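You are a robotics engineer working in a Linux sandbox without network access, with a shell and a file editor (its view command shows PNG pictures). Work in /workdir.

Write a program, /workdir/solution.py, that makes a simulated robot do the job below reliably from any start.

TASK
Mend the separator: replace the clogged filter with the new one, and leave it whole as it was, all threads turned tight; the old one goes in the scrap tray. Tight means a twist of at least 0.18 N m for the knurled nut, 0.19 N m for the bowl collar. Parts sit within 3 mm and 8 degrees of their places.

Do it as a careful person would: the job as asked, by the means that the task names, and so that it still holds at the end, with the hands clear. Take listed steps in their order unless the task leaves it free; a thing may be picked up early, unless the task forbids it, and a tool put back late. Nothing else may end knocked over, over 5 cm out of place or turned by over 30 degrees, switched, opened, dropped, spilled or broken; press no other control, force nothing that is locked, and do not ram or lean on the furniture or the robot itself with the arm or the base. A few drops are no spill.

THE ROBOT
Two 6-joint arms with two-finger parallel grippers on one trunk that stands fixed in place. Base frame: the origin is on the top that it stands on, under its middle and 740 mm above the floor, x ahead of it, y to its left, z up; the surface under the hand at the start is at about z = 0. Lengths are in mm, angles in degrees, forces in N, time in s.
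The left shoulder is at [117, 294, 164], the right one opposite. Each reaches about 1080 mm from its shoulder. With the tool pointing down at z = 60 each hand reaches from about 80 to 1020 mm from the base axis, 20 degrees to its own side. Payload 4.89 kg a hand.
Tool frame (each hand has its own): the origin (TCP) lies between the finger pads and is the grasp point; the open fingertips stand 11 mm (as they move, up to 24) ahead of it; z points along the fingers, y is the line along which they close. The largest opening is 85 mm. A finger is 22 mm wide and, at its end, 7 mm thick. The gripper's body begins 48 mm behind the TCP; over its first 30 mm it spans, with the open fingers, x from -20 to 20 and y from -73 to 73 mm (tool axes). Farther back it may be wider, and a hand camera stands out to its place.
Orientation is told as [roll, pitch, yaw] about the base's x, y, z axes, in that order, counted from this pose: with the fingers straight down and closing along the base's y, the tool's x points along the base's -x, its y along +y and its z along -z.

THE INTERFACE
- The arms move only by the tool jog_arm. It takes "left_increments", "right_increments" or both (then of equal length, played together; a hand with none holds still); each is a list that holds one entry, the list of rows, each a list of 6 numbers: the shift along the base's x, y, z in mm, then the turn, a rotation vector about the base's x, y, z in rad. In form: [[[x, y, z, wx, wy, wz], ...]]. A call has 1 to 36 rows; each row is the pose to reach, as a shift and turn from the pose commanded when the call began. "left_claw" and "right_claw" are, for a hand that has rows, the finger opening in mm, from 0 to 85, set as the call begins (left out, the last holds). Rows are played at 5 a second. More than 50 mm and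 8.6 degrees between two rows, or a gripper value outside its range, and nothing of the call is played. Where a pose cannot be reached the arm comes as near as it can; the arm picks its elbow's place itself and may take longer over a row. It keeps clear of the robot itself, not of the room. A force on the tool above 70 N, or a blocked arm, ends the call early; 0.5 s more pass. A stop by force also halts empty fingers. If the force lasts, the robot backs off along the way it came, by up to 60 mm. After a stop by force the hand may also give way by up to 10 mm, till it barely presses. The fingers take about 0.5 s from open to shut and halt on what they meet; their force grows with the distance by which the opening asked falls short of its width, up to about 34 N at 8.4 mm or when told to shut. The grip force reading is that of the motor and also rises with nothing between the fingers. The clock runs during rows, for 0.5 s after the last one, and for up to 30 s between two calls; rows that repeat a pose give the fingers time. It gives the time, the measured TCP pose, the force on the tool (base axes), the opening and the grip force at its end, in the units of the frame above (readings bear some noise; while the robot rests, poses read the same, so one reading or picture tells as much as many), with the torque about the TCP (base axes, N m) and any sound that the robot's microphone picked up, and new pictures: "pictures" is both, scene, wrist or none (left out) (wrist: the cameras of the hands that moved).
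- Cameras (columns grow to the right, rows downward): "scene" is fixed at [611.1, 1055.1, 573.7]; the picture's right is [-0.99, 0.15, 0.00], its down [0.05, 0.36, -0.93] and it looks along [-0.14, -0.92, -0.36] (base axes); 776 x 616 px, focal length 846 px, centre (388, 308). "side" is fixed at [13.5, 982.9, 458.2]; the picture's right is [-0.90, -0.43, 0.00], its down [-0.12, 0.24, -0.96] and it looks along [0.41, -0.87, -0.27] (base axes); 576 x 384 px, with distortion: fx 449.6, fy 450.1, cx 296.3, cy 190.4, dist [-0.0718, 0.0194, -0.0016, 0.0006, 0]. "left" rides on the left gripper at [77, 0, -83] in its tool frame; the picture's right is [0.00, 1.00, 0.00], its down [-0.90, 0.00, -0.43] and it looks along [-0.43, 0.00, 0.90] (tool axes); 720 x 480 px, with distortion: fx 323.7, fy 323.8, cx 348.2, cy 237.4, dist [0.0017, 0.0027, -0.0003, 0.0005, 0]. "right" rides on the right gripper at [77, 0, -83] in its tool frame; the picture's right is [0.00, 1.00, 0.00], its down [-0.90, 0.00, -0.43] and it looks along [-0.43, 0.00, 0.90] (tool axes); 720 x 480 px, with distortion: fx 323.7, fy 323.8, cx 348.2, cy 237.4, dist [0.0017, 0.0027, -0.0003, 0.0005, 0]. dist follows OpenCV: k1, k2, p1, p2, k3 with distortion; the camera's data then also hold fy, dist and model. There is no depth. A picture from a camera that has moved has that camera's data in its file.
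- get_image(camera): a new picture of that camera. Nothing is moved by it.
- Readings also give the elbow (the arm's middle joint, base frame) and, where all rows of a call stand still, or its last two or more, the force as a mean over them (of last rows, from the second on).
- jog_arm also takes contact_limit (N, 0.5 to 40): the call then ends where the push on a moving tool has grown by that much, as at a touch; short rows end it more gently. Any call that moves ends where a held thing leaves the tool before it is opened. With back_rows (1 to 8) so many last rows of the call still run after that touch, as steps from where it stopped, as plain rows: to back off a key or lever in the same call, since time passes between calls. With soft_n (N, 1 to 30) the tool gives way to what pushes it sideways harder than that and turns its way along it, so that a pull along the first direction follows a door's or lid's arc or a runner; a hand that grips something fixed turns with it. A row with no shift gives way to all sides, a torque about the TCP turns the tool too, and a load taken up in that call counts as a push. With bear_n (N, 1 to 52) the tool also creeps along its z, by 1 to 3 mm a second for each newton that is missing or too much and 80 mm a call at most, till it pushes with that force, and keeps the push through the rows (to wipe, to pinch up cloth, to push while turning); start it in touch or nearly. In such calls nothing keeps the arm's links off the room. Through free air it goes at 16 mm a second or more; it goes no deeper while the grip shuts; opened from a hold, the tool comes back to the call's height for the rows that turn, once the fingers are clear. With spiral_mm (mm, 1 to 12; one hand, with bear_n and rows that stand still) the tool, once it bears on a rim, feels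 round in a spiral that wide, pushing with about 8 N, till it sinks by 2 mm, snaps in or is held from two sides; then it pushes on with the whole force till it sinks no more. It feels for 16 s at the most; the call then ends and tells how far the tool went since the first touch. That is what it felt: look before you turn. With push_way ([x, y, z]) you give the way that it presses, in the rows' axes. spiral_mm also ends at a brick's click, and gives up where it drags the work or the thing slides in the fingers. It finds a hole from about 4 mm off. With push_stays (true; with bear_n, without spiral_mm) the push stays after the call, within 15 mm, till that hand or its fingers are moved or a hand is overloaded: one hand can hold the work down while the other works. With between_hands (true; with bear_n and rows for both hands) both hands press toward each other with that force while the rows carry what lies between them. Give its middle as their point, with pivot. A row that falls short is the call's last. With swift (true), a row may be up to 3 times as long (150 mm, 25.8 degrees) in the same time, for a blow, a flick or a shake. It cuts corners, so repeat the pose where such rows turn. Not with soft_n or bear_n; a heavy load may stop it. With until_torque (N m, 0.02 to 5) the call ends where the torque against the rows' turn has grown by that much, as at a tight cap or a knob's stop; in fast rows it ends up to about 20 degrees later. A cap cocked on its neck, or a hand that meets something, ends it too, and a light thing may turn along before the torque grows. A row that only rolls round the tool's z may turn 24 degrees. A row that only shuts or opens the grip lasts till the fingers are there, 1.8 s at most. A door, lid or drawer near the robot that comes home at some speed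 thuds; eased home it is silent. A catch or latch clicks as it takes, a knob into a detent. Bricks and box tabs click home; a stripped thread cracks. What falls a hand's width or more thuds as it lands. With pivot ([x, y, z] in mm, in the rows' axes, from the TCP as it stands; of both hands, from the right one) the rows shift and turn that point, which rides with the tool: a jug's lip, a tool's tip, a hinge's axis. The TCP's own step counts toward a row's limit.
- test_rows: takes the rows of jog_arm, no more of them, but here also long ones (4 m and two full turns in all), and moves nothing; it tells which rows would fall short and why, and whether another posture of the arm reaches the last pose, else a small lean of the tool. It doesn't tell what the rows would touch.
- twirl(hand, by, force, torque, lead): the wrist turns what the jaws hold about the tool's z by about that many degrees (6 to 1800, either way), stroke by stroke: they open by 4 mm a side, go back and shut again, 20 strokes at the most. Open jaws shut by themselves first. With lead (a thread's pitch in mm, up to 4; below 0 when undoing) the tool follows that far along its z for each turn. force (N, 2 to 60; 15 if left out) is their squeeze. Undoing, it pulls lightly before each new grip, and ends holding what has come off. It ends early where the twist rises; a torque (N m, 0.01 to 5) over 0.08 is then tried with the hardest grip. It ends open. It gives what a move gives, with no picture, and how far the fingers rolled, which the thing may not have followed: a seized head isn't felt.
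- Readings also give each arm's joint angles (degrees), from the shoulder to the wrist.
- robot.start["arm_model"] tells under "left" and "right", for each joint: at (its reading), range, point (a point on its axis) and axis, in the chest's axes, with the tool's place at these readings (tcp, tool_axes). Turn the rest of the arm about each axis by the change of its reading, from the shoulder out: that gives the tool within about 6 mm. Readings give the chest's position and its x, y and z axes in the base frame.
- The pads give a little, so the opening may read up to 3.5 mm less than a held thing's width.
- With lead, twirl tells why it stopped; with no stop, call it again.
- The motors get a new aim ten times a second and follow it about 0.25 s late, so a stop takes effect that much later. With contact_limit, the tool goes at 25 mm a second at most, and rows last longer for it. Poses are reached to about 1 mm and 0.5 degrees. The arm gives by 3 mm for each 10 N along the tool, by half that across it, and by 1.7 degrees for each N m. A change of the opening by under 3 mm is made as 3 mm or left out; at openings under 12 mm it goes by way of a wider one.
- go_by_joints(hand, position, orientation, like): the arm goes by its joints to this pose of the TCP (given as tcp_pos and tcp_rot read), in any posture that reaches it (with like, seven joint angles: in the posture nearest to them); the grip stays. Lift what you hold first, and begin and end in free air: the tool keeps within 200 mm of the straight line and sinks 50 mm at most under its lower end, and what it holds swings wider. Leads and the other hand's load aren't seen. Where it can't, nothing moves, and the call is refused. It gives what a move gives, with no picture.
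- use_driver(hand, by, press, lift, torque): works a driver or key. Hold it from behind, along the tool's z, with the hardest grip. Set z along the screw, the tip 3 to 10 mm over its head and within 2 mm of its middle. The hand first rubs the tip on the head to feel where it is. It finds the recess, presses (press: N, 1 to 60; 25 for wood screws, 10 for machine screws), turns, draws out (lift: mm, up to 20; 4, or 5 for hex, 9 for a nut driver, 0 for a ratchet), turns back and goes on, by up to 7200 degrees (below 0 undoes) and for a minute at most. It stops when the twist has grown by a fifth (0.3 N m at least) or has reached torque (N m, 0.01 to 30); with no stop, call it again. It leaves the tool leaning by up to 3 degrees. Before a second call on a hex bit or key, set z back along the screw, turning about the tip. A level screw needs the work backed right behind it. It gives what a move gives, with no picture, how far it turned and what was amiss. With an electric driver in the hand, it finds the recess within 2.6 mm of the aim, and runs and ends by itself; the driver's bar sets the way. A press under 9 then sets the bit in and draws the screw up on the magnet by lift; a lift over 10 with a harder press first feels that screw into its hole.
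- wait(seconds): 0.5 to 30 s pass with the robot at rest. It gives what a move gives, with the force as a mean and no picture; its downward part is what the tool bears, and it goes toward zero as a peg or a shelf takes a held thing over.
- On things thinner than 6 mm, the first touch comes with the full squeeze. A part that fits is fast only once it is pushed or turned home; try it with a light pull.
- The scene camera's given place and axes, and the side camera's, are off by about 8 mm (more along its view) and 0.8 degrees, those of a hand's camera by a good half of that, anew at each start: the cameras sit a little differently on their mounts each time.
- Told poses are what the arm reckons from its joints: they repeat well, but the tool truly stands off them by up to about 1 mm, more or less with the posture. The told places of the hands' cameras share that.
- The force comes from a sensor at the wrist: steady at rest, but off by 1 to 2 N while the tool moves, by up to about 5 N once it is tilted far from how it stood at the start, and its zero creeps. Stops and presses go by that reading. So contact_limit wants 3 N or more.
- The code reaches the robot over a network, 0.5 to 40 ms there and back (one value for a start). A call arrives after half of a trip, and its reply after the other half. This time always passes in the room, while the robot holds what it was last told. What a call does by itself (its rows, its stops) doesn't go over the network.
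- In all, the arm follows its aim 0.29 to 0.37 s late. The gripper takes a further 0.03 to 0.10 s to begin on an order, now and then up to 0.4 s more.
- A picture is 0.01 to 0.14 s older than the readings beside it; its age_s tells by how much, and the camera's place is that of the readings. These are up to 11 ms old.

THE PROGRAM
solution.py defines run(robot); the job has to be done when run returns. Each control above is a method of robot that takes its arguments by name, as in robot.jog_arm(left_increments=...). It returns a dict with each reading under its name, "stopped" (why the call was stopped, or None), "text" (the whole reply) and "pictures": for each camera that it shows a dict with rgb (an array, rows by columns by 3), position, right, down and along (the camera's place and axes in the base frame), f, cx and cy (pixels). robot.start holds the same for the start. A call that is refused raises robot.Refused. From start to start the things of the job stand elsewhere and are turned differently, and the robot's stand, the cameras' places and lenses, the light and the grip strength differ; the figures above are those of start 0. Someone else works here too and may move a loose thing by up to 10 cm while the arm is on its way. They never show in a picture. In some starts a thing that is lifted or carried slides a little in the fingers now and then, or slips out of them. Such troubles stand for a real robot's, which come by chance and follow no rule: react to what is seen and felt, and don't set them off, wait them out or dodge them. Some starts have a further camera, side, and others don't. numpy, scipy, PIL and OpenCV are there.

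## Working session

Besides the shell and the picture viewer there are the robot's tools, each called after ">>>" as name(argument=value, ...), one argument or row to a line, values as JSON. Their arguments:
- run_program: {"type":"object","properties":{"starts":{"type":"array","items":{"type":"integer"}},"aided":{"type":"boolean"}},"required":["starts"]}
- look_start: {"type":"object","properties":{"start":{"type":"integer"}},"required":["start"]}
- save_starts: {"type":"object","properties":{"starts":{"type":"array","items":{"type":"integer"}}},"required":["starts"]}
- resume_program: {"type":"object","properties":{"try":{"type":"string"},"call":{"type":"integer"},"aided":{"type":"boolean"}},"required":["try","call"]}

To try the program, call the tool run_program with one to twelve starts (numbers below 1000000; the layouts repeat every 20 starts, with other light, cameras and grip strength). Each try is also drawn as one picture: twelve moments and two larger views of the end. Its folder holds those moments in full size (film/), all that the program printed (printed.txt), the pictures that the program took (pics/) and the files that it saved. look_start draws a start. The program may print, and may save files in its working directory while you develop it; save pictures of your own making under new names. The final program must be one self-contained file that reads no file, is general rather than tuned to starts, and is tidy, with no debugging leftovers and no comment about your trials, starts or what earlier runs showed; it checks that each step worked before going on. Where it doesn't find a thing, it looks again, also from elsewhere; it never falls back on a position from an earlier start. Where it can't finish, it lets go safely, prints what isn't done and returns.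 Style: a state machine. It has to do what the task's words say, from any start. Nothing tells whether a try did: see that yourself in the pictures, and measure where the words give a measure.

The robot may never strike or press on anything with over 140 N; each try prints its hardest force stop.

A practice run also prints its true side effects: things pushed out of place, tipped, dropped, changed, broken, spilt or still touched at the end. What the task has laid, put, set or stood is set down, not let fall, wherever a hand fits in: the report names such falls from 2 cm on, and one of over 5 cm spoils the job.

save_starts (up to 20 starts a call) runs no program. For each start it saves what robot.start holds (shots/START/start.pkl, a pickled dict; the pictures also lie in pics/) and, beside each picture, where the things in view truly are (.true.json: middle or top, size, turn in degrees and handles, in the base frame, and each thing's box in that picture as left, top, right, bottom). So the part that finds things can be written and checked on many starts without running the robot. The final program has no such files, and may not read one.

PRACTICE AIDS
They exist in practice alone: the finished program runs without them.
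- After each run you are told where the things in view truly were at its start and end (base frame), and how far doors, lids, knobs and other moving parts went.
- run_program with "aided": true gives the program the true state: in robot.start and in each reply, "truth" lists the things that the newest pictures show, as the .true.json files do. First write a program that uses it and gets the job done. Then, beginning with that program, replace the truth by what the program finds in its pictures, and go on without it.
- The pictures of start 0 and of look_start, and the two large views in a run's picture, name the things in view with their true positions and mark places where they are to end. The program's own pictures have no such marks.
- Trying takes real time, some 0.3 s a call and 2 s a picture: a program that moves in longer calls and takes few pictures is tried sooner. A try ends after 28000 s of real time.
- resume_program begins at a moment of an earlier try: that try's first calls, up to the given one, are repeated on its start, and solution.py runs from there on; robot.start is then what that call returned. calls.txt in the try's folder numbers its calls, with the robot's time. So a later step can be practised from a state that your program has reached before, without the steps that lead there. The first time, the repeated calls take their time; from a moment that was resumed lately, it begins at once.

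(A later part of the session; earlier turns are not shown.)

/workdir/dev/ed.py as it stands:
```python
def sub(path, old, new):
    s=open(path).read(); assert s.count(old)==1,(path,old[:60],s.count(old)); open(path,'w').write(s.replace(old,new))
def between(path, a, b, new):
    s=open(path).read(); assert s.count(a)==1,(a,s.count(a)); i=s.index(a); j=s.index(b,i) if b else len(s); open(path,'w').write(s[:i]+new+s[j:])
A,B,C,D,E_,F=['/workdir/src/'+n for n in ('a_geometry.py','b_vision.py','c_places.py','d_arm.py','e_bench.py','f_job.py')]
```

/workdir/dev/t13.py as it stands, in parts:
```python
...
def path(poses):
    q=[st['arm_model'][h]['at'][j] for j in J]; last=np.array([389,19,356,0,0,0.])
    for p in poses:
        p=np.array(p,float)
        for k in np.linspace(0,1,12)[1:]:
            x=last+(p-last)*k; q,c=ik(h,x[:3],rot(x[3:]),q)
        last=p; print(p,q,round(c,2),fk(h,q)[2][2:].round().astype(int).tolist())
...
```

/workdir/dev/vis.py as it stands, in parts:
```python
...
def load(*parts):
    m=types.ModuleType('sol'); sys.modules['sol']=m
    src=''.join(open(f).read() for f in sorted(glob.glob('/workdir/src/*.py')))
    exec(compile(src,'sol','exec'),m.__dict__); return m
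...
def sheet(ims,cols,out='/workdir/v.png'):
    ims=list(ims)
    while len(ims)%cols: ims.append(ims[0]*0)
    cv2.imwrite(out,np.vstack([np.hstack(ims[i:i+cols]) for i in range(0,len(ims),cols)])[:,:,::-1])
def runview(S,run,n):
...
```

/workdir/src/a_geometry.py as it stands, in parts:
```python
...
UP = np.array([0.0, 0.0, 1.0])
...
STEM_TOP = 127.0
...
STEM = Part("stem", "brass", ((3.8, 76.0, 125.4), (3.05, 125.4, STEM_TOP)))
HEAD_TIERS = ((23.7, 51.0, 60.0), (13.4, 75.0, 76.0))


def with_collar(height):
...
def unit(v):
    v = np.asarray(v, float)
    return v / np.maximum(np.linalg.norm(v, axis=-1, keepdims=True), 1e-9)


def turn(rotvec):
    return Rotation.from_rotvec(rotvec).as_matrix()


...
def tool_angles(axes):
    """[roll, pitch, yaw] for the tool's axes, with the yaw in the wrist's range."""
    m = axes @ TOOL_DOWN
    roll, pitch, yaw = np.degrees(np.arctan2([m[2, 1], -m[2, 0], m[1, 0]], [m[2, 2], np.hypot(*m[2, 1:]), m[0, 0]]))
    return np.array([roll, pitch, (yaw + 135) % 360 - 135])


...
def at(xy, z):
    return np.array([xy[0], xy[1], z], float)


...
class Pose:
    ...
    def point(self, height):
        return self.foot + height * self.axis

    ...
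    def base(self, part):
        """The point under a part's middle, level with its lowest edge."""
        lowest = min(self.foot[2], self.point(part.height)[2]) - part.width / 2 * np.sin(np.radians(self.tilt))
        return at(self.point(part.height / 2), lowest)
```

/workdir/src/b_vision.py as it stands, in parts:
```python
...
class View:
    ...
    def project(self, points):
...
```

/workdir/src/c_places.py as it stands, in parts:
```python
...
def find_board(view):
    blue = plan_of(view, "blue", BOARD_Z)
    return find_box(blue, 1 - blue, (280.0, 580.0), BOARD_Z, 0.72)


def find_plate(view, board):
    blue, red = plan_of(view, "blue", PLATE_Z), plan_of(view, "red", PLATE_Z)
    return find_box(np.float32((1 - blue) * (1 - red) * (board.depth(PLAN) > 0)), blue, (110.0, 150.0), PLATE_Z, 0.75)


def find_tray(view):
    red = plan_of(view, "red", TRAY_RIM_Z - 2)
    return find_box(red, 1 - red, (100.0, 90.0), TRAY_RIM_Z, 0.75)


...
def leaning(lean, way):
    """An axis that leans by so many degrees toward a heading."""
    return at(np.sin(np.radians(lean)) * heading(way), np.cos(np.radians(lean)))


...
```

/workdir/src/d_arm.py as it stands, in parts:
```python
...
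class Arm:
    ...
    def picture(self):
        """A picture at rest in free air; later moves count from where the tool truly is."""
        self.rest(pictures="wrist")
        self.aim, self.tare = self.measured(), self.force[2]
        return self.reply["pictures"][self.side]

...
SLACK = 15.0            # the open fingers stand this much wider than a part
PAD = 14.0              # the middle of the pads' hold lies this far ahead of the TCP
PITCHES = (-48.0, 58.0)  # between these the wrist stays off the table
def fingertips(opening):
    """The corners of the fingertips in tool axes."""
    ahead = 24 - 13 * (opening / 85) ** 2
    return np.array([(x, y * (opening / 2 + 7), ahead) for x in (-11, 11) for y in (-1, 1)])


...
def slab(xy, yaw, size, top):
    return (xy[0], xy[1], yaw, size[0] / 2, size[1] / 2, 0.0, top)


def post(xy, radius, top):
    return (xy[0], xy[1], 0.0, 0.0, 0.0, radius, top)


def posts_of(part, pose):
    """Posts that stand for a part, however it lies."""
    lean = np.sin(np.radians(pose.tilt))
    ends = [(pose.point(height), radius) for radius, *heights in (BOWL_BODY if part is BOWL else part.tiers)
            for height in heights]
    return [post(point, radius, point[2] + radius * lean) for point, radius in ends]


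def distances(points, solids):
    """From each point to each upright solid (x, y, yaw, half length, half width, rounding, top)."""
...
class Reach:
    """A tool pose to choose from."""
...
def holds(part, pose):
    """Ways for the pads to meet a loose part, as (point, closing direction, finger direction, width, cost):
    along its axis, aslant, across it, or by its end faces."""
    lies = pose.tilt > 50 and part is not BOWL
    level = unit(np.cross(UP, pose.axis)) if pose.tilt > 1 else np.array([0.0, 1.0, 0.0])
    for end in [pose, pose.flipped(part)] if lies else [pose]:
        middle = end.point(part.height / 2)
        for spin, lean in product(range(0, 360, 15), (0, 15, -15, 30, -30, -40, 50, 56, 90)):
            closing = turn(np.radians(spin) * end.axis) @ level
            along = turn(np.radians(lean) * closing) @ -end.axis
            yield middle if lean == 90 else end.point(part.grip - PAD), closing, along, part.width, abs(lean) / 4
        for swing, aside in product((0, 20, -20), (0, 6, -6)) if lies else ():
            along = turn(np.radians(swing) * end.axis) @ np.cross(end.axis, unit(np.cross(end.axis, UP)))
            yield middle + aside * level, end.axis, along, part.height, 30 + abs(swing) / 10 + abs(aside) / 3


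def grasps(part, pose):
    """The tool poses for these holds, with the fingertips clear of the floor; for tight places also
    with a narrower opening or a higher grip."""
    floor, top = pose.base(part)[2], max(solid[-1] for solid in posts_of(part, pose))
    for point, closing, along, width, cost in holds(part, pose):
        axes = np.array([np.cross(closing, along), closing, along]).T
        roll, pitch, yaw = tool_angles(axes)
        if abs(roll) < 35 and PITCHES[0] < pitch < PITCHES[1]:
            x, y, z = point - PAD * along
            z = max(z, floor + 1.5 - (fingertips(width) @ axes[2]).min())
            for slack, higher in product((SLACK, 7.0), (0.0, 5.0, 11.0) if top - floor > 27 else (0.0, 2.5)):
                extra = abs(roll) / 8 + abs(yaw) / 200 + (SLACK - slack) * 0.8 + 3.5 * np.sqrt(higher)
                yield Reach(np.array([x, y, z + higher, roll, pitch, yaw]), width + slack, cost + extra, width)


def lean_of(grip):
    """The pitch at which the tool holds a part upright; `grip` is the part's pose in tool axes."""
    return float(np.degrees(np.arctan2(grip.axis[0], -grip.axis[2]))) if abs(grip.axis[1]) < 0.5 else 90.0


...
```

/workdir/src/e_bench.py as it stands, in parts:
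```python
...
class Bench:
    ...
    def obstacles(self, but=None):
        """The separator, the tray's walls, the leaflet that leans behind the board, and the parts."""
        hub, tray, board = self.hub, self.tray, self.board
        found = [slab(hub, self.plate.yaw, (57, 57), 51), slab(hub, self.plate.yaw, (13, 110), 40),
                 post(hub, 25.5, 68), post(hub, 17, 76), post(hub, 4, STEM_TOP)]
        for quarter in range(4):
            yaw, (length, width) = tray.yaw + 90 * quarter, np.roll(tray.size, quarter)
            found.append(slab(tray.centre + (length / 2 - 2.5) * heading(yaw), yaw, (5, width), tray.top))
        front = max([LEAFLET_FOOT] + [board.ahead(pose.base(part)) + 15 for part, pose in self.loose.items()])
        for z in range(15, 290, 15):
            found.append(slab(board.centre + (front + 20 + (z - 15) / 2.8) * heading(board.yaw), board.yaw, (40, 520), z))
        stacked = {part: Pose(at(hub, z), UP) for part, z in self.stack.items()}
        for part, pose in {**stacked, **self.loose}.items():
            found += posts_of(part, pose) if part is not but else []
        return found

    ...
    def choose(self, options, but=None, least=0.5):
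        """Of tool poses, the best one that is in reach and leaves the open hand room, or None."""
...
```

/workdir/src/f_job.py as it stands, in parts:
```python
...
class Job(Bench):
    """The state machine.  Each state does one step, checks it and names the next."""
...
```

```bash
cd /workdir; cat dev/t7.py; cat dev/t16.py; cat dev/vis.py; cat dev/pv.py; cat dev/dr.py
```

```text
# offline check of the new pieces
from vis import *
import time
S=load(); np.set_printoptions(precision=1,suppress=True,linewidth=170)
class R:
    start=pickle.load(open('/workdir/shots/0/start.pkl','rb'))
    class Refused(Exception): pass
    def test_rows(s,**k): return {'text':'every row is in reach'}
J=S.Job(R()); v=runview(S,'016_start12',1)
J.board=S.find_board(v); J.plate=S.find_plate(v,J.board); J.tray=S.find_tray(v); print(J.board,J.plate,J.tray)
J.stack={S.NEW:76,S.BAFFLE:104}; h=J.hub
for part,pose in [(S.NUT,S.Pose(S.at(h+[49,0],22),S.UP)),(S.NUT,S.Pose(S.at(h+[-42,5],22),S.UP)),(S.NUT,S.Pose(S.at(h+[21,42],22),S.UP)),(S.NUT,S.Pose(S.at(h+[0,67],22),S.UP)),(S.NUT,S.Pose(S.at(h+[-70,0],8),S.UP)),
   (S.NUT,S.Pose(S.at(h+[100,0],8),S.UP)),(S.OLD,S.Pose(S.at(h+[-100,0],21),S.leaning(90,30))),(S.OLD,S.Pose(S.at(h+[-42,-14],35),S.leaning(90,90))),(S.OLD,S.Pose(S.at(h+[147,-14],16),S.leaning(90,90))),
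   (S.BOWL,S.Pose(S.at(h+[0,130],36),S.leaning(97,90))),(S.BOWL,S.Pose(S.at(h+[0,160],8),S.UP)),(S.BOWL,S.Pose(S.at(h+[0,105],8),S.UP)),(S.OLD,S.Pose(S.at(J.tray.centre+[30,25],12),S.UP))]:
    t=time.time(); gs=list(S.grasps(part,pose)); J.held=None; g=J.choose(gs,part)
    out=''
    if g:
        seen=S.in_tool(pose,g.tool); J.arm.shut_fingers=lambda w:True; J.arm.measured=lambda:g.tool; J.close_on(part,pose,g.width)
        r=S.resting(part,J.grip,np.array([0,0,8.]),0); out=f'{g.tool-np.r_[h,0,0,0,0]} cost {g.cost:.0f} room {S.clearance(g.tool,g.opening,J.solids(part)):.1f} lean {S.lean_of(J.grip):.0f} rest {r} {J.room_at(S.at(h+[0,170],8),7.0)}'
    print(part.name,pose.foot[:2]-h,round(pose.tilt),len(gs),out,round(time.time()-t,1))
# on-stem fits from single logged views, and the bowl's free fit
for r,n,part in [('016_start1',32,S.NEW),('016_start1',40,S.BAFFLE),('016_start1',46,S.NUT),('016_start1',47,S.NUT),('016_start8',24,S.OLD),('016_start8',24,S.BAFFLE),('016_start1',53,S.BOWL),('016_start1',32,S.BAFFLE),('016_start1',40,S.NUT),('016_start1',31,S.OLD),('016_start1',47,S.BOWL)]:
    v=runview(S,r,n); hub={'016_start8':(389.7,95.4)}.get(r,(339.2,95.2) if n<47 else (343,95.8)); t=time.time(); p=S.fit_on_stem([v],part,np.array(hub)); print(r,n,part.name,p,round(time.time()-t,1))
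vs=[runview(S,'016_start1',n) for n in (48,49)]; t=time.time(); print(S.fit_bowl(vs,np.array([336.7,257.8,93.])),time.time()-t)
# replay search + examine on the pictures after each drop of a batch
from vis import *
import re,time
from multiprocessing import Pool
S=load(); np.set_printoptions(precision=1,suppress=True,linewidth=170)
P={p.name:p for p in (S.OLD,S.NEW,S.BAFFLE,S.NUT,S.BOWL)}
class R:
    start=pickle.load(open('/workdir/shots/0/start.pkl','rb'))
    class Refused(Exception): pass
    def test_rows(s,**k): return {'text':'every row is in reach'}
def cases():
    for f in sorted(glob.glob(f'/workdir/runs/{sys.argv[1]}_*/log.txt')):
        L=open(f).read().split('\n'); run=f.split('/')[-2]
        hub=[float(x) for x in re.search(r'calibrate.*?\[(.*?)\]',' '.join(L))[1].split()]
        for i,l in enumerate(L):
            m=re.search(r'DROP (.*?) \[',l)
            if not m: continue
            name={'bowl':'separator bowl'}.get(m[1],m[1]); t=None; n0=int(l.split()[0].split('/')[1]); n1=n0
            for k in L[i+1:]:
                if not k or 'DROP' in k or 'close_in' in k: break
                n1=int(k.split()[0].split('/')[1])
                q=re.search(r'T '+name+r' \(\[(.*?)\], (\S+)\)',k)
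                if q and t is None: t=(np.array(eval(q[1])),float(q[2]))
                if 'SKIP' in k: n1+=3; break
            if t and t[0][2]>0: yield run,m[1],hub,t,n0,n1
def one(c):
    run,name,hub,(tc,tt),n0,n1=c; part=P[name]; J=S.Job(R()); v=runview(S,run,1)
    J.board=S.find_board(v); J.plate=S.find_plate(v,J.board); J.tray=S.find_tray(v); J.plate.centre=np.array(hub); J.stack={}
    V=[]
    for n in range(n0+1,n1+1):
        try: V.append(runview(S,run,n))
        except IndexError: break
    high=[v for v in V if v.tcp[2]>350][:3]; out=f'{run[9:]} {name[:7]} {tc-[*hub,0]} t{tt:.0f}'
    if len(high)>1:
        sp=J.spots(high,part,J.board.depth(S.PLAN)>-200,np.arange(6,120,8)); d=np.linalg.norm(sp[:,:2]-tc[:2],axis=1)
        ok=np.nonzero(d<(55 if part is S.BOWL and tt>20 else 12))[0]; out+=f' rank {ok[:1]}'
    near=sorted([v for v in V if 140<v.tcp[2]<300 and S.apart(v.tcp,tc)<75],key=lambda v:S.apart(v.tcp,tc))
    pair=near[:1]+[v for v in near if np.linalg.norm(v.eye-near[0].eye)>100][:1]
    if len(pair)==2:
        it=iter(pair); J.viewpoint=lambda *a:1; J.look=lambda t:next(it); t=time.time()
        pt=tc+([0,0,39] if part is S.BOWL and tt<50 else 0)
        if part is S.BOWL and tt>=50 and len(high)>1 and len(ok): pt=sp[ok[0]]
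        p=J.examine(part,pt)
        out+=(f' err {p.point(part.height/2)-tc} tilt {p.tilt:.0f} s{p.support:.2f}' if p else ' NONE')+f' {time.time()-t:.0f}s'
        if p:
            J.loose[part]=p; g=J.choose(list(S.grasps(part,p)),part); out+=f' G {g.tool[3:]} c{g.cost:.0f}' if g else ' NO GRASP'
    return out
if __name__=='__main__':
    for r in Pool(2).imap(one,list(cases())): print(r)
import sys,pickle,glob,types,json
import numpy as np,cv2
def load(*parts):
    m=types.ModuleType('sol'); sys.modules['sol']=m
    src=''.join(open(f).read() for f in sorted(glob.glob('/workdir/src/*.py')))
    exec(compile(src,'sol','exec'),m.__dict__); return m
def png(f):
    d=json.load(open(f[:-4]+'.json')); d['rgb']=cv2.imread(f)[:,:,::-1].copy(); return d
def draw(S,view,items,half=50,size=240,centre=None):
    part,pose=items[0]
    c=view.project(pose.point(part.middle)) if centre is None else np.array(centre,float)
    k=size/(2*half)
    M=np.float32([[k,0,size/2-k*c[0]],[0,k,size/2-k*c[1]]])
    im=cv2.warpAffine(view.picture['rgb'],M,(size,size),flags=cv2.INTER_CUBIC)
    for part,pose in items:
        for p in view.project(S.outline(part,pose,view.eye)[0]):
            q=(p-c)*k+size/2; cv2.circle(im,(int(q[0]*8),int(q[1]*8)),8,(255,0,255),-1,cv2.LINE_AA,3)
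    return im
def sheet(ims,cols,out='/workdir/v.png'):
    ims=list(ims)
    while len(ims)%cols: ims.append(ims[0]*0)
    cv2.imwrite(out,np.vstack([np.hstack(ims[i:i+cols]) for i in range(0,len(ims),cols)])[:,:,::-1])
def runview(S,run,n):
    import re
    log=open(f'/workdir/runs/{run}/log.txt').read()
    m=re.findall(r'mount (\[.*?\]) gains (\[.*?\])',log)[-1]
    p=png(sorted(glob.glob(f'/workdir/runs/{run}/pics/*_right.png'),key=lambda f:int(f.split('/')[-1].split('_')[0]))[n])
    v=S.View(p,np.array(eval(m[0])),eval(m[1]))
    # told tool pose from the camera's told pose
    C=np.array([[0,-0.9028,-0.4301],[1,0,0],[0,-0.4301,0.9028]])
    v.tool_axes=v.told_axes@C.T
    v.tcp=np.array(p['position'])-v.tool_axes@np.array([77,0,-83.])
    return v
# pv.py cols size run:index[:u,v,half] ...
from vis import *
cols,size=int(sys.argv[1]),int(sys.argv[2]); ims=[]
for a in sys.argv[3:]:
    q=a.split(':'); run=q[0].replace('s','_start')
    f=sorted(glob.glob(f'/workdir/runs/{run}/pics/*_right.png'),key=lambda f:int(f.split('/')[-1].split('_')[0]))[int(q[1])]
    im=cv2.imread(f)[:,:,::-1]
    u,v,h=map(float,q[2].split(',')) if len(q)>2 else (350,200,200)
    k=size/(2*h); im=cv2.warpAffine(im,np.float32([[k,0,size/2-k*u],[0,k,size/2-k*v]]),(size,size),flags=cv2.INTER_AREA if k<1 else cv2.INTER_CUBIC)
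    cv2.putText(im,':'.join(q[:2]),(4,14),0,.5,(255,255,0),1); ims.append(im)
sheet(ims,cols)
import sys,re,glob
for f in sorted(glob.glob(f'/workdir/runs/{sys.argv[1]}_*/log.txt'),key=lambda f:int(re.findall(r'start(\d+)',f)[0])):
    L=open(f).read().split('\n'); hub=[float(x) for x in re.search(r'calibrate.*?\[(.*?)\]',' '.join(L))[1].split()]
    for i,l in enumerate(L):
        m=re.search(r'DROP (.*?) \[(.*)\]',l)
        if not m: continue
        name={'bowl':'separator bowl'}.get(m[1],m[1]); t=None; out=[]
        for k in L[i+1:]:
            if 'DROP' in k or ('==' in k and k.split()[2] not in ('find_dropped','back_off') and out and out[0]!=k.split()[2]): break
            if '==' in k and k.split()[2] not in ('find_dropped','back_off') and not out: out.append(k.split()[2])
            if 'TROUBLE' in k and len(out)<3: out.append(k.split('TROUBLE')[1][:34])
            q=re.search(r'T '+name+r' \(\[(.*?)\], (\S+)\)',k)
            if q and t is None: c=eval(q[1]); t=(round(c[0]-hub[0]),round(c[1]-hub[1]),c[2],q[2])
        print(f.split('/')[-2][4:],l.split()[0],m[1][:7],m[2],'->',t,*out[1:])
```

```bash
cd /workdir; python3 dev/dr.py 019 | cut -c1-200
```

```text
start20 164/20 knurled -26.8 -45.7 -> (-28, -49, 28.0, '0')  the hand has no room at the knurl  the hand has no room at the knurl
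start20 213/32 baffle   1.8 -4.  -> (154, -37, 16.0, '89')
start20 291/52 new fil  40.2 -30.  -> (48, -37, 36.0, '0')
start27 91/13 bowl   50.6 -111.6 -> (50, -111, 54.0, '0')
start27 216/35 knurled   2.2 -13.6 -> (8, -231, 21.0, '90')
start27 271/47 baffle   20.8 -61.1 -> (20, -62, 27.0, '0')
start27 319/59 clogged 46.3 19.8 -> (44, 20, 36.0, '0')
start27 372/73 new fil  43.5 -93.1 -> (-18, -235, 21.0, '90')
start27 581/108 bowl -3.2  4.5 -> (0, 0, 108.0, '0')
start32 167/21 baffle  44.1 21.4 -> (46, 23, 27.0, '0')
start32 215/33 clogged -40.  -93.7 -> (-52, -117, 22.0, '180')
start32 283/52 new fil  10.7 -12.5 -> (114, -93, 21.0, '90')
start32 451/97 knurled   0.9 -90.2 -> (30, -130, 14.0, '0')
start32 603/119 bowl -62.4  65.7 -> (-138, 75, 30.0, '106')  the bowl is not to be found  the bowl is not to be found
start33 149/17 knurled  68.7 -23.9 -> (72, -24, 14.0, '0')
start33 203/32 baffle  -31.   44.5 -> (-31, 43, 27.0, '0')
start33 251/44 clogged  2.5 45.9 -> (6, 96, 22.0, '180')
start33 305/58 new fil 17.3 24.  -> (-722, -44, -727.0, '90')  the hand has no room at the new f  the new filter is not to be found
start34 91/13 bowl -107.9 -103.1 -> (-105, -100, 54.0, '0')
start34 179/25 knurled  36.9 -89.3 -> (36, -125, 14.0, '180')
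start34 227/37 baffle  80.4 -8.4 -> (89, -8, 13.0, '0')
start34 298/55 new fil  11.4 -46.6 -> (125, -84, 21.0, '90')
start34 516/99 bowl -19.6 -31.  -> (-70, -99, 43.0, '131')  the bowl is not to be found  the bowl is not to be found
start35 157/21 knurled -18.4  29.1 -> (-46, 70, 28.0, '0')
start35 223/37 clogged 22.  -4.2 -> (148, -30, 18.0, '118')
start35 277/51 new fil 10.8 -5.7 -> (154, -53, 17.0, '110')
start35 379/77 knurled  5.  -9.8 -> (10, -112, 14.0, '0')
start36 93/14 bowl  -60.6 -106.9 -> (-172, -116, 25.0, '102')  the bowl is not to be found  the bowl is not to be found
start36 298/57 knurled  7.2 72.8 -> (29, 94, 22.0, '90')
start36 361/69 baffle   53.3 -10.3 -> (50, -12, 27.0, '0')
start36 409/81 clogged  2.1 12.5 -> (15, 193, 21.0, '90')
start36 468/97 new fil 21.4 14.3 -> (148, 61, 19.0, '124')
start37 93/14 bowl -90.3  70.7 -> (-91, 69, 54.0, '0')
start37 189/29 knurled  13.5 -35.3 -> (-330, -60, 14.0, '90')  the knurled nut is not to be foun  the knurled nut is not to be foun
start37 264/49 baffle  59.6 15.1 -> (87, 12, 13.0, '180')
start37 363/75 new fil   5.8 -79.8 -> (3, -101, 21.0, '90')
start38 151/18 knurled   8.  -19.9 -> (23, -56, 28.0, '0')
start38 221/36 clogged  31.1 -20.1 -> (161, -50, 13.0, '90')
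start39 171/23 baffle   36.  -30.2 -> (39, -33, 27.0, '180')
start39 310/60 new fil 19.3  0.1 -> (39, -2, 35.0, '90')  the hand has no room at the new f  the hand has no room at the new f
```

```bash
cd /workdir; sed -n 1,8p runs/019_start39/log.txt | cut -c1-200; grep -n -A14 "DROP new filter" runs/019_start39/log.txt | cut -c1-200; python3 dev/pv.py 3 400 019s20:83:350,200,130 019s20:82:350,200,130 019s20:81:350,200,130 019s39:63:350,200,130 019s39:64:350,200,130 019s39:66:350,200,130 2>&1 | tail -3; cd dev; true
```

```text
0/0 == prepare 0.0
3/1    T new filter ([267.0, -101.0, 22.0], 0) yaw -177.0 tcp [279.7, 40.0, 400.2]
3/1    T separator head ([340.0, 95.0, 68.0], 0) yaw -90.0 tcp [279.7, 40.0, 400.2]
3/1    T scrap tray ([400.0, -125.0, 19.0], 0) yaw -90.0 tcp [279.7, 40.0, 400.2]
22/7    calibrate () -> True [339.4  94.6] mount [3.70359, 1.58048, -0.09446, -0.00369, -0.0058, 0.00095] gains [0.991, 0.975, 1.009]
37/12    examine (new filter [266. -98.  30.]) -> P([ 266.  -101.6    8. ] t0.0 ax[0. 0.] s0.98) 
37/12 == undo_collar 53.4
39/13    centre_on_hub () -> view [339.5  94.6]
88:310/60    DROP new filter [19.3  0.1]
89-311/60 == find_dropped 598.1
90-316/61    T new filter ([378.0, 93.0, 35.0], 90) yaw -89.0 tcp [338.1, 92.9, 192.0]
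91-318/62    on_stem (new filter) -> None 
92-318/62 == fit_filter 612.0
93-333/67    examine (new filter [380.  92.  30.]) -> P([363.   92.6  34.6] t87.3 ax[57.2  1.4] s0.97) 
94-333/67    TROUBLE the hand has no room at the new filter
95-333/67 == back_off 633.8
96-335/67 == fit_filter 637.9
97-341/69    examine (new filter [377.5  93.   35.3]) -> P([391.   93.3  34.5] t86.4 ax[-57.2  -1.4] s0.90) 
98-341/69    TROUBLE the hand has no room at the new filter
99-341/69 == back_off 651.4
100-343/69    SKIP new filter [378.0, 93.0, 35.0] 90 -89.0
```

View /workdir/v.png

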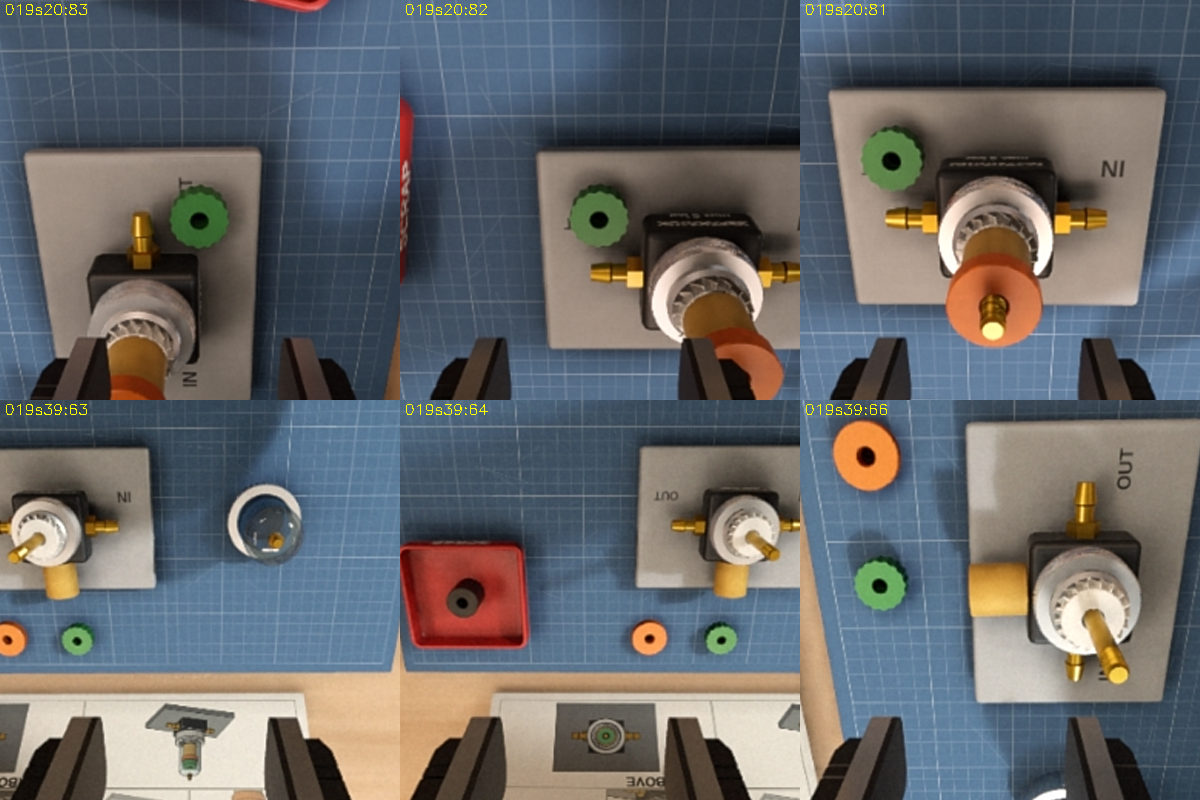

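```bash
cd /workdir/dev; cat > t21.py <<'E'
from vis import *
S=load(); ims=[]
def box(v,im,k,c,hub,hx,y0,y1,z0,z1,col):
    P=lambda x,y,z:(v.project(np.array([hub[0]+x,hub[1]+y,z]))-c)*k+300
    for z in (z0,z1):
        q=np.array([P(-hx,y0,z),P(hx,y0,z),P(hx,y1,z),P(-hx,y1,z)])
        cv2.polylines(im,[np.int32(q*8)],True,col,1,cv2.LINE_AA,3)
for run,n,hub in (('019_start20',81,(288.6,142)),('019_start20',83,(288.6,142)),('019_start39',66,(338.3,92.9)),('019_start39',67,(338.3,92.9))):
    v=runview(S,run,n); c=v.project(np.array([*hub,40.])); k=600/220
    im=cv2.warpAffine(v.picture['rgb'],np.float32([[k,0,300-k*c[0]],[0,k,300-k*c[1]]]),(600,600),flags=cv2.INTER_CUBIC)
    im=np.uint8(255*(im/255.)**.7)
    box(v,im,k,c,hub,25,-25,25,22,50,(255,0,255)); box(v,im,k,c,hub,4.5,-54,54,36,36,(0,255,255))
    ims.append(im)
sheet(ims,2)
E
python3 t21.py
```

```text
(no output)
```

View /workdir/v.png

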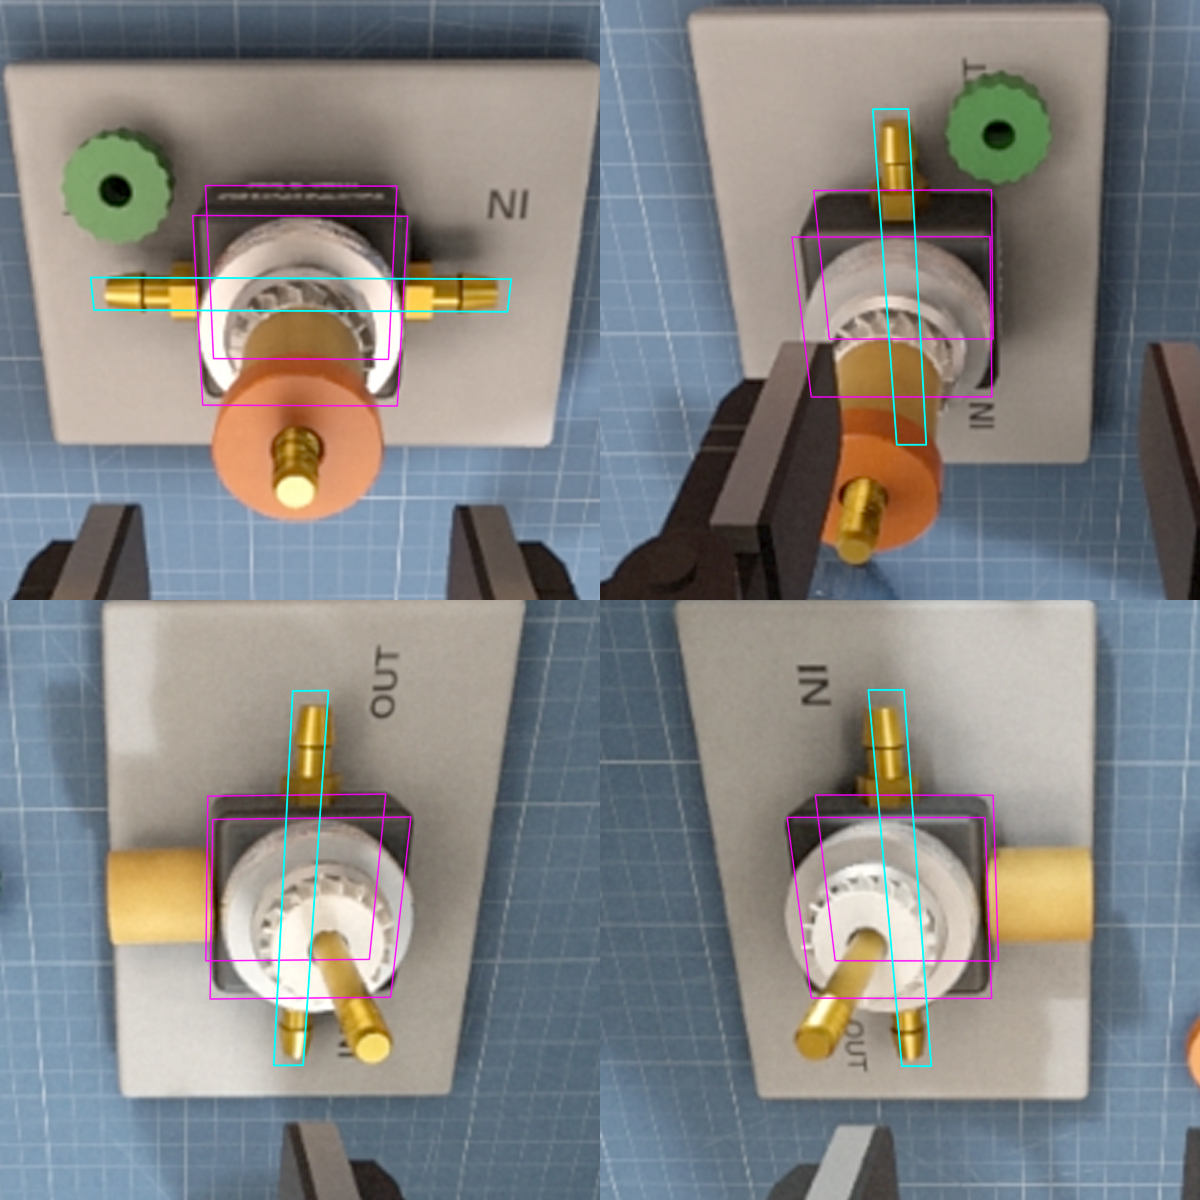

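```bash
cd /workdir/dev; cat > t22.py <<'E'
# grasp coverage on and round the plate
from vis import *
import time
from multiprocessing import Pool
S=load(); np.set_printoptions(precision=1,suppress=True,linewidth=170)
class R:
    start=pickle.load(open('/workdir/shots/0/start.pkl','rb'))
    class Refused(Exception): pass
    def test_rows(s,**k): return {'text':'every row is in reach'}
J=S.Job(R()); v=runview(S,'016_start1',1)
J.board=S.find_board(v); J.plate=S.find_plate(v,J.board); J.tray=S.find_tray(v); h=J.hub
TRUE=np.array([S.slab(h,0,(52,52),47),S.slab(h,0,(12,66),40),S.slab(h,0,(9.5,102),39)])
def cases():
    rng=np.random.default_rng(0); out=[]
    for part,stack,lie in ((S.NUT,{S.NEW:76,S.BAFFLE:104},0),(S.BAFFLE,{S.NEW:76},0),(S.NEW,{},0),(S.NEW,{},1),(S.NUT,{S.NEW:76,S.BAFFLE:104},1)):
        n=0
        while n<(40 if not(lie and part is S.NUT) else 15):
            d=rng.uniform(-1,1,2)*[52,72]; r=part.radius
            if lie:
                ax=S.leaning(90,rng.choice([0,90,rng.uniform(0,180),rng.uniform(0,180)])); mid=S.at(h+d,22+r); pose=S.Pose(mid-ax*part.height/2,ax)
                side=np.cross(ax,S.UP); pts=np.array([pose.point(t)+s*r*side for t in np.linspace(0,part.height,5) for s in np.linspace(-1,1,5)]); gap=S.distances(pts,TRUE).min()-0.01
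            else:
                pose=S.Pose(S.at(h+d,22),S.UP); gap=S.distances(pose.foot[None],TRUE).min()-r
            if gap>0: out.append((part.name,stack,lie,pose.foot,pose.axis,d,gap)); n+=1
    return out
P={p.name:p for p in (S.OLD,S.NEW,S.BAFFLE,S.NUT,S.BOWL)}
C=cases()
def one(i):
    name,stack,lie,foot,axis,d,gap=C[i]; part=P[name]; pose=S.Pose(foot,axis); J.stack=stack; J.held=None; t=time.time()
    g=J.choose(list(S.grasps(part,pose)),part)
    return name,lie,d,gap,np.degrees(np.arctan2(axis[1],axis[0])),g and (g.tool,g.cost),time.time()-t
if __name__=='__main__':
    res=Pool(2).map(one,range(len(C)))
    for key in sorted({r[:2] for r in res}):
        rs=[r for r in res if r[:2]==key]; print(key,'none',sum(r[5] is None for r in rs),'of',len(rs),'cost',np.percentile([r[5][1] for r in rs if r[5]],[50,75,90,100]),'time',round(np.mean([r[6] for r in rs]),1))
        print('    ',' '.join(f"({r[2][0]:.0f},{r[2][1]:.0f} g{r[3]:.0f}"+(f" a{r[4]:.0f})" if r[1] else ')') for r in rs if r[5] is None))
E
nproc; time python3 t22.py
```

```text
2
('baffle disc', 0) none 3 of 40 cost [0.2 0.5 0.9 1.1] time 0.3
     (22,-48 g2) (22,42 g0) (25,51 g5)
('knurled nut', 0) none 1 of 40 cost [0.2 0.6 0.8 0.9] time 0.3
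     (24,-47 g6)
('knurled nut', 1) none 4 of 15 cost [10.9 21.5 32.  36.9] time 0.1
     (34,-1 g2 a0) (39,1 g7 a0) (-14,52 g3 a0) (-17,47 g5 a171)
('new filter', 0) none 0 of 40 cost [ 0.2  0.7  2.1 12.1] time 0.4
     
('new filter', 1) none 3 of 40 cost [11.8 19.3 26.  32.3] time 0.1
     (-26,44 g5 a0) (25,52 g6 a0) (46,19 g1 a41)
real	0m25.856s
user	0m48.315s
sys	0m0.154s
```

```bash
cd /workdir; python3 - <<'E'
import sys; sys.path.insert(0,'dev')
from ed import *
sub(E_,'''        found = [slab(hub, self.plate.yaw, (57, 57), 51), slab(hub, self.plate.yaw, (13, 110), 40),
                 post(hub, 25.5, 68), post(hub, 17, 76), post(hub, 4, STEM_TOP)]
''','''        found = [slab(hub, self.plate.yaw, size, top) for size, top in HEAD_BLOCKS]
        found += [post(hub, 25.5, 68), post(hub, 17, 76), post(hub, 4, STEM_TOP)]
''')
sub(A,'''HEAD_TIERS = ((23.7, 51.0, 60.0), (13.4, 75.0, 76.0))
''','''HEAD_TIERS = ((23.7, 51.0, 60.0), (13.4, 75.0, 76.0))
HEAD_BLOCKS = (((53.5, 53.5), 50.0), ((14.0, 68.0), 41.0), ((10.5, 104.0), 40.0))      # the body and its hose barbs
''')
sub(D,'''        for swing, aside in product((0, 20, -20), (0, 6, -6)) if lies else ():
            along = turn(np.radians(swing) * end.axis) @ np.cross(end.axis, unit(np.cross(end.axis, UP)))
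            yield middle + aside * level, end.axis, along, part.height, 30 + abs(swing) / 10 + abs(aside) / 3
''','''        for swing in (0, 20, -20) if lies else ():
            along = turn(np.radians(swing) * end.axis) @ np.cross(end.axis, unit(np.cross(end.axis, UP)))
            yield middle, end.axis, along, part.height, 30 + abs(swing) / 10
''')
between(D,'def grasps(','def lean_of','''def grasps(part, pose):
    """The tool poses for these holds, with the fingertips clear of the floor; for tight places also
    with a narrower opening, a higher grip or one near the edge of the pads."""
    floor, top = pose.base(part)[2], max(solid[-1] for solid in posts_of(part, pose))
    variants = list(product((SLACK, 7.0), (0.0, 5.0, 11.0) if top - floor > 27 else (0.0, 2.5), (0.0, 6.0, -6.0)))
    for point, closing, along, width, cost in holds(part, pose):
        axes = np.array([np.cross(closing, along), closing, along]).T
        roll, pitch, yaw = tool_angles(axes)
        if abs(roll) < 35 and PITCHES[0] < pitch < PITCHES[1]:
            lowest = floor + 1.5 - (fingertips(width) @ axes[2]).min()
            for slack, higher, aside in variants:
                x, y, z = point - PAD * along + aside * axes[:, 0]
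                tool = np.array([x, y, max(z, lowest) + higher, roll, pitch, yaw])
                cramped = 0.8 * (SLACK - slack) + 3.5 * np.sqrt(higher) + 1.4 * abs(aside)
                yield Reach(tool, width + slack, cost + abs(roll) / 8 + abs(yaw) / 200 + cramped, width)


''')
E
cd dev; time python3 t22.py
```

```text
('baffle disc', 0) none 1 of 40 cost [0.1 0.4 0.8 9.1] time 0.8
     (22,42 g0)
('knurled nut', 0) none 0 of 40 cost [0.1 0.6 0.9 9.1] time 0.9
     
('knurled nut', 1) none 1 of 15 cost [14.2 24.9 30.6 32.4] time 0.2
     (-17,47 g5 a171)
('new filter', 0) none 0 of 40 cost [ 0.1  0.7  1.1 12. ] time 1.3
     
('new filter', 1) none 0 of 40 cost [11.8 19.3 23.6 32.4] time 0.2
     
real	1m6.902s
user	2m11.155s
sys	0m0.163s
```

```bash
cd /workdir/dev; sed 's/if gap>0:/if 0<gap<2.5:/; s/n<(40 if/n<(30 if/' t22.py > t23.py; time python3 t23.py
```

```text
('baffle disc', 0) none 1 of 30 cost [0.3 0.8 8.6 9.1] time 0.9
     (-22,42 g1)
('knurled nut', 0) none 2 of 30 cost [0.5 0.9 8.6 9.1] time 0.9
     (-19,-45 g1) (18,-44 g0)
('knurled nut', 1) none 3 of 15 cost [27.2 30.3 30.9 30.9] time 0.2
     (-13,48 g2 a176) (20,42 g2 a172) (-20,-41 g2 a0)
('new filter', 0) none 0 of 30 cost [ 0.2  0.8  8.6 12. ] time 1.3
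     
('new filter', 1) none 0 of 30 cost [18.6 23.7 30.1 32.4] time 0.2
     
real	0m52.747s
user	1m41.026s
sys	0m0.236s
```

```bash
cd /workdir; grep -H "slipped" runs/01[6-9]_*/printed.txt | cut -c1-120; ls runs | sed 's/_.*//' | uniq -c | tail -8; grep -c "" runs/019_start32/log.txt; grep -n -A30 "DROP bowl" runs/019_start32/log.txt | cut -c1-200;  grep -n -A22 "DROP bowl" runs/019_start36/log.txt | cut -c1-200
```

```text
runs/018_start29/printed.txt:In remove_nut: the part has slipped from the fingers
runs/019_start27/printed.txt:In remove_bowl: the part has slipped from the fingers
runs/019_start34/printed.txt:In fit_baffle: the part has slipped from the fingers
runs/019_start37/printed.txt:In fit_filter: the part has slipped from the fingers
runs/019_start39/printed.txt:In scrap_filter: the part has slipped from the fingers
runs/019_start39/printed.txt:In fit_filter: the part has slipped from the fingers
      1 012
      1 013
      6 014
      1 015
     12 016
     12 017
     12 018
     10 019
183
159:603/119    DROP bowl [-62.4  65.7]
160-604/119    ! 1092.2  heard: thud [295.2, 93.5, 207.1] [0.2, -0.5, -0.6] 57.6
161-604/119 == find_dropped 1092.2
162-609/120    T separator bowl ([252.0, 70.0, 30.0], 106) yaw -103.0 tcp [388.6, -4.5, 254.9]
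163-609/120    T bowl collar ([272.0, 66.0, 37.0], 119) yaw 105.0 tcp [388.6, -4.5, 254.9]
164-611/121    on_stem (bowl) -> None 
165-611/121 == fit_bowl 1106.2
166-626/126    examine (bowl [384. -36.  62.]) -> None 
167-632/128    examine (bowl [388.  32.  46.]) -> None 
168-638/130    examine (bowl [ 260. -152.  118.]) -> None 
169-653/135    examine (bowl [382. -38.  54.]) -> None 
170-659/137    examine (bowl [360.  -4. 110.]) -> None 
171-665/139    examine (bowl [386.  28.  46.]) -> None 
172-665/139    TROUBLE the bowl is not to be found
173-665/139 == back_off 1216.4
174-667/139 == fit_bowl 1226.4
175-682/144    examine (bowl [384. -36.  62.]) -> None 
176-688/146    examine (bowl [388.  30.  46.]) -> None 
177-694/148    examine (bowl [256.  20.  86.]) -> None 
178-709/153    examine (bowl [386.  30.  46.]) -> None 
179-715/155    examine (bowl [358.  -4. 110.]) -> None 
180-721/157    examine (bowl [382. -38.  54.]) -> None 
181-721/157    TROUBLE the bowl is not to be found
182-721/157 == back_off 1339.3
183-723/157    SKIP separator bowl [252.0, 70.0, 30.0] 106 -103.0
15:93/14    DROP bowl [ -60.6 -106.9]
16-94/14    ! 197.9  heard: thud [300.8, 27.0, 206.7] [-0.3, 0.0, 0.3] 56.8
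17-94/14 == find_dropped 197.9
18-99/15    T vane ring ([337.0, 92.0, 72.0], 0) yaw -90.0 tcp [339.7, 94.7, 255.0]
19-99/15    T baffle disc ([337.0, 92.0, 108.0], 0) yaw -85.0 tcp [339.7, 94.7, 255.0]
20-99/15    T separator bowl ([168.0, -21.0, 25.0], 102) yaw 9.0 tcp [339.7, 94.7, 255.0]
21-99/15    T knurled nut ([337.0, 92.0, 119.0], 0) yaw -90.0 tcp [339.7, 94.7, 255.0]
22-99/15    T bowl collar ([173.0, -38.0, 28.0], 90) yaw -165.0 tcp [339.7, 94.7, 255.0]
23-99/15    T clogged filter ([337.0, 92.0, 90.0], 0) yaw -90.0 tcp [339.7, 94.7, 255.0]
24-99/15    T separator head ([337.0, 92.0, 68.0], 0) yaw -90.0 tcp [339.7, 94.7, 255.0]
25-101/16    on_stem (bowl) -> None 
26-101/16 == remove_bowl 212.3
27-116/21    examine (bowl [334.  60.  54.]) -> None 
28-122/23    examine (bowl [238.  64.  78.]) -> None 
29-137/25    examine (bowl [208. 204. 110.]) -> None 
30-155/30    examine (bowl [232.  60.  78.]) -> None 
31-161/32    examine (bowl [330. 126.  54.]) -> None 
32-167/34    examine (bowl [156.  16.  22.]) -> None 
33-167/34    TROUBLE the bowl is not to be found
34-167/34 == back_off 322.2
35-169/34 == remove_bowl 333.2
36-184/39    examine (bowl [336.  56.  46.]) -> None 
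37-190/41    examine (bowl [238.  64.  78.]) -> None 
```

```bash
cd /workdir; python3 dev/pv.py 3 400 019s32:122:360,200,240 019s32:123:360,200,240 019s32:124:360,200,240 019s36:17:360,200,240 019s36:18:360,200,240 019s36:19:360,200,240 019s32:159:360,200,160 019s36:33:360,200,160 019s36:34:360,200,160
```

```text
(no output)
```

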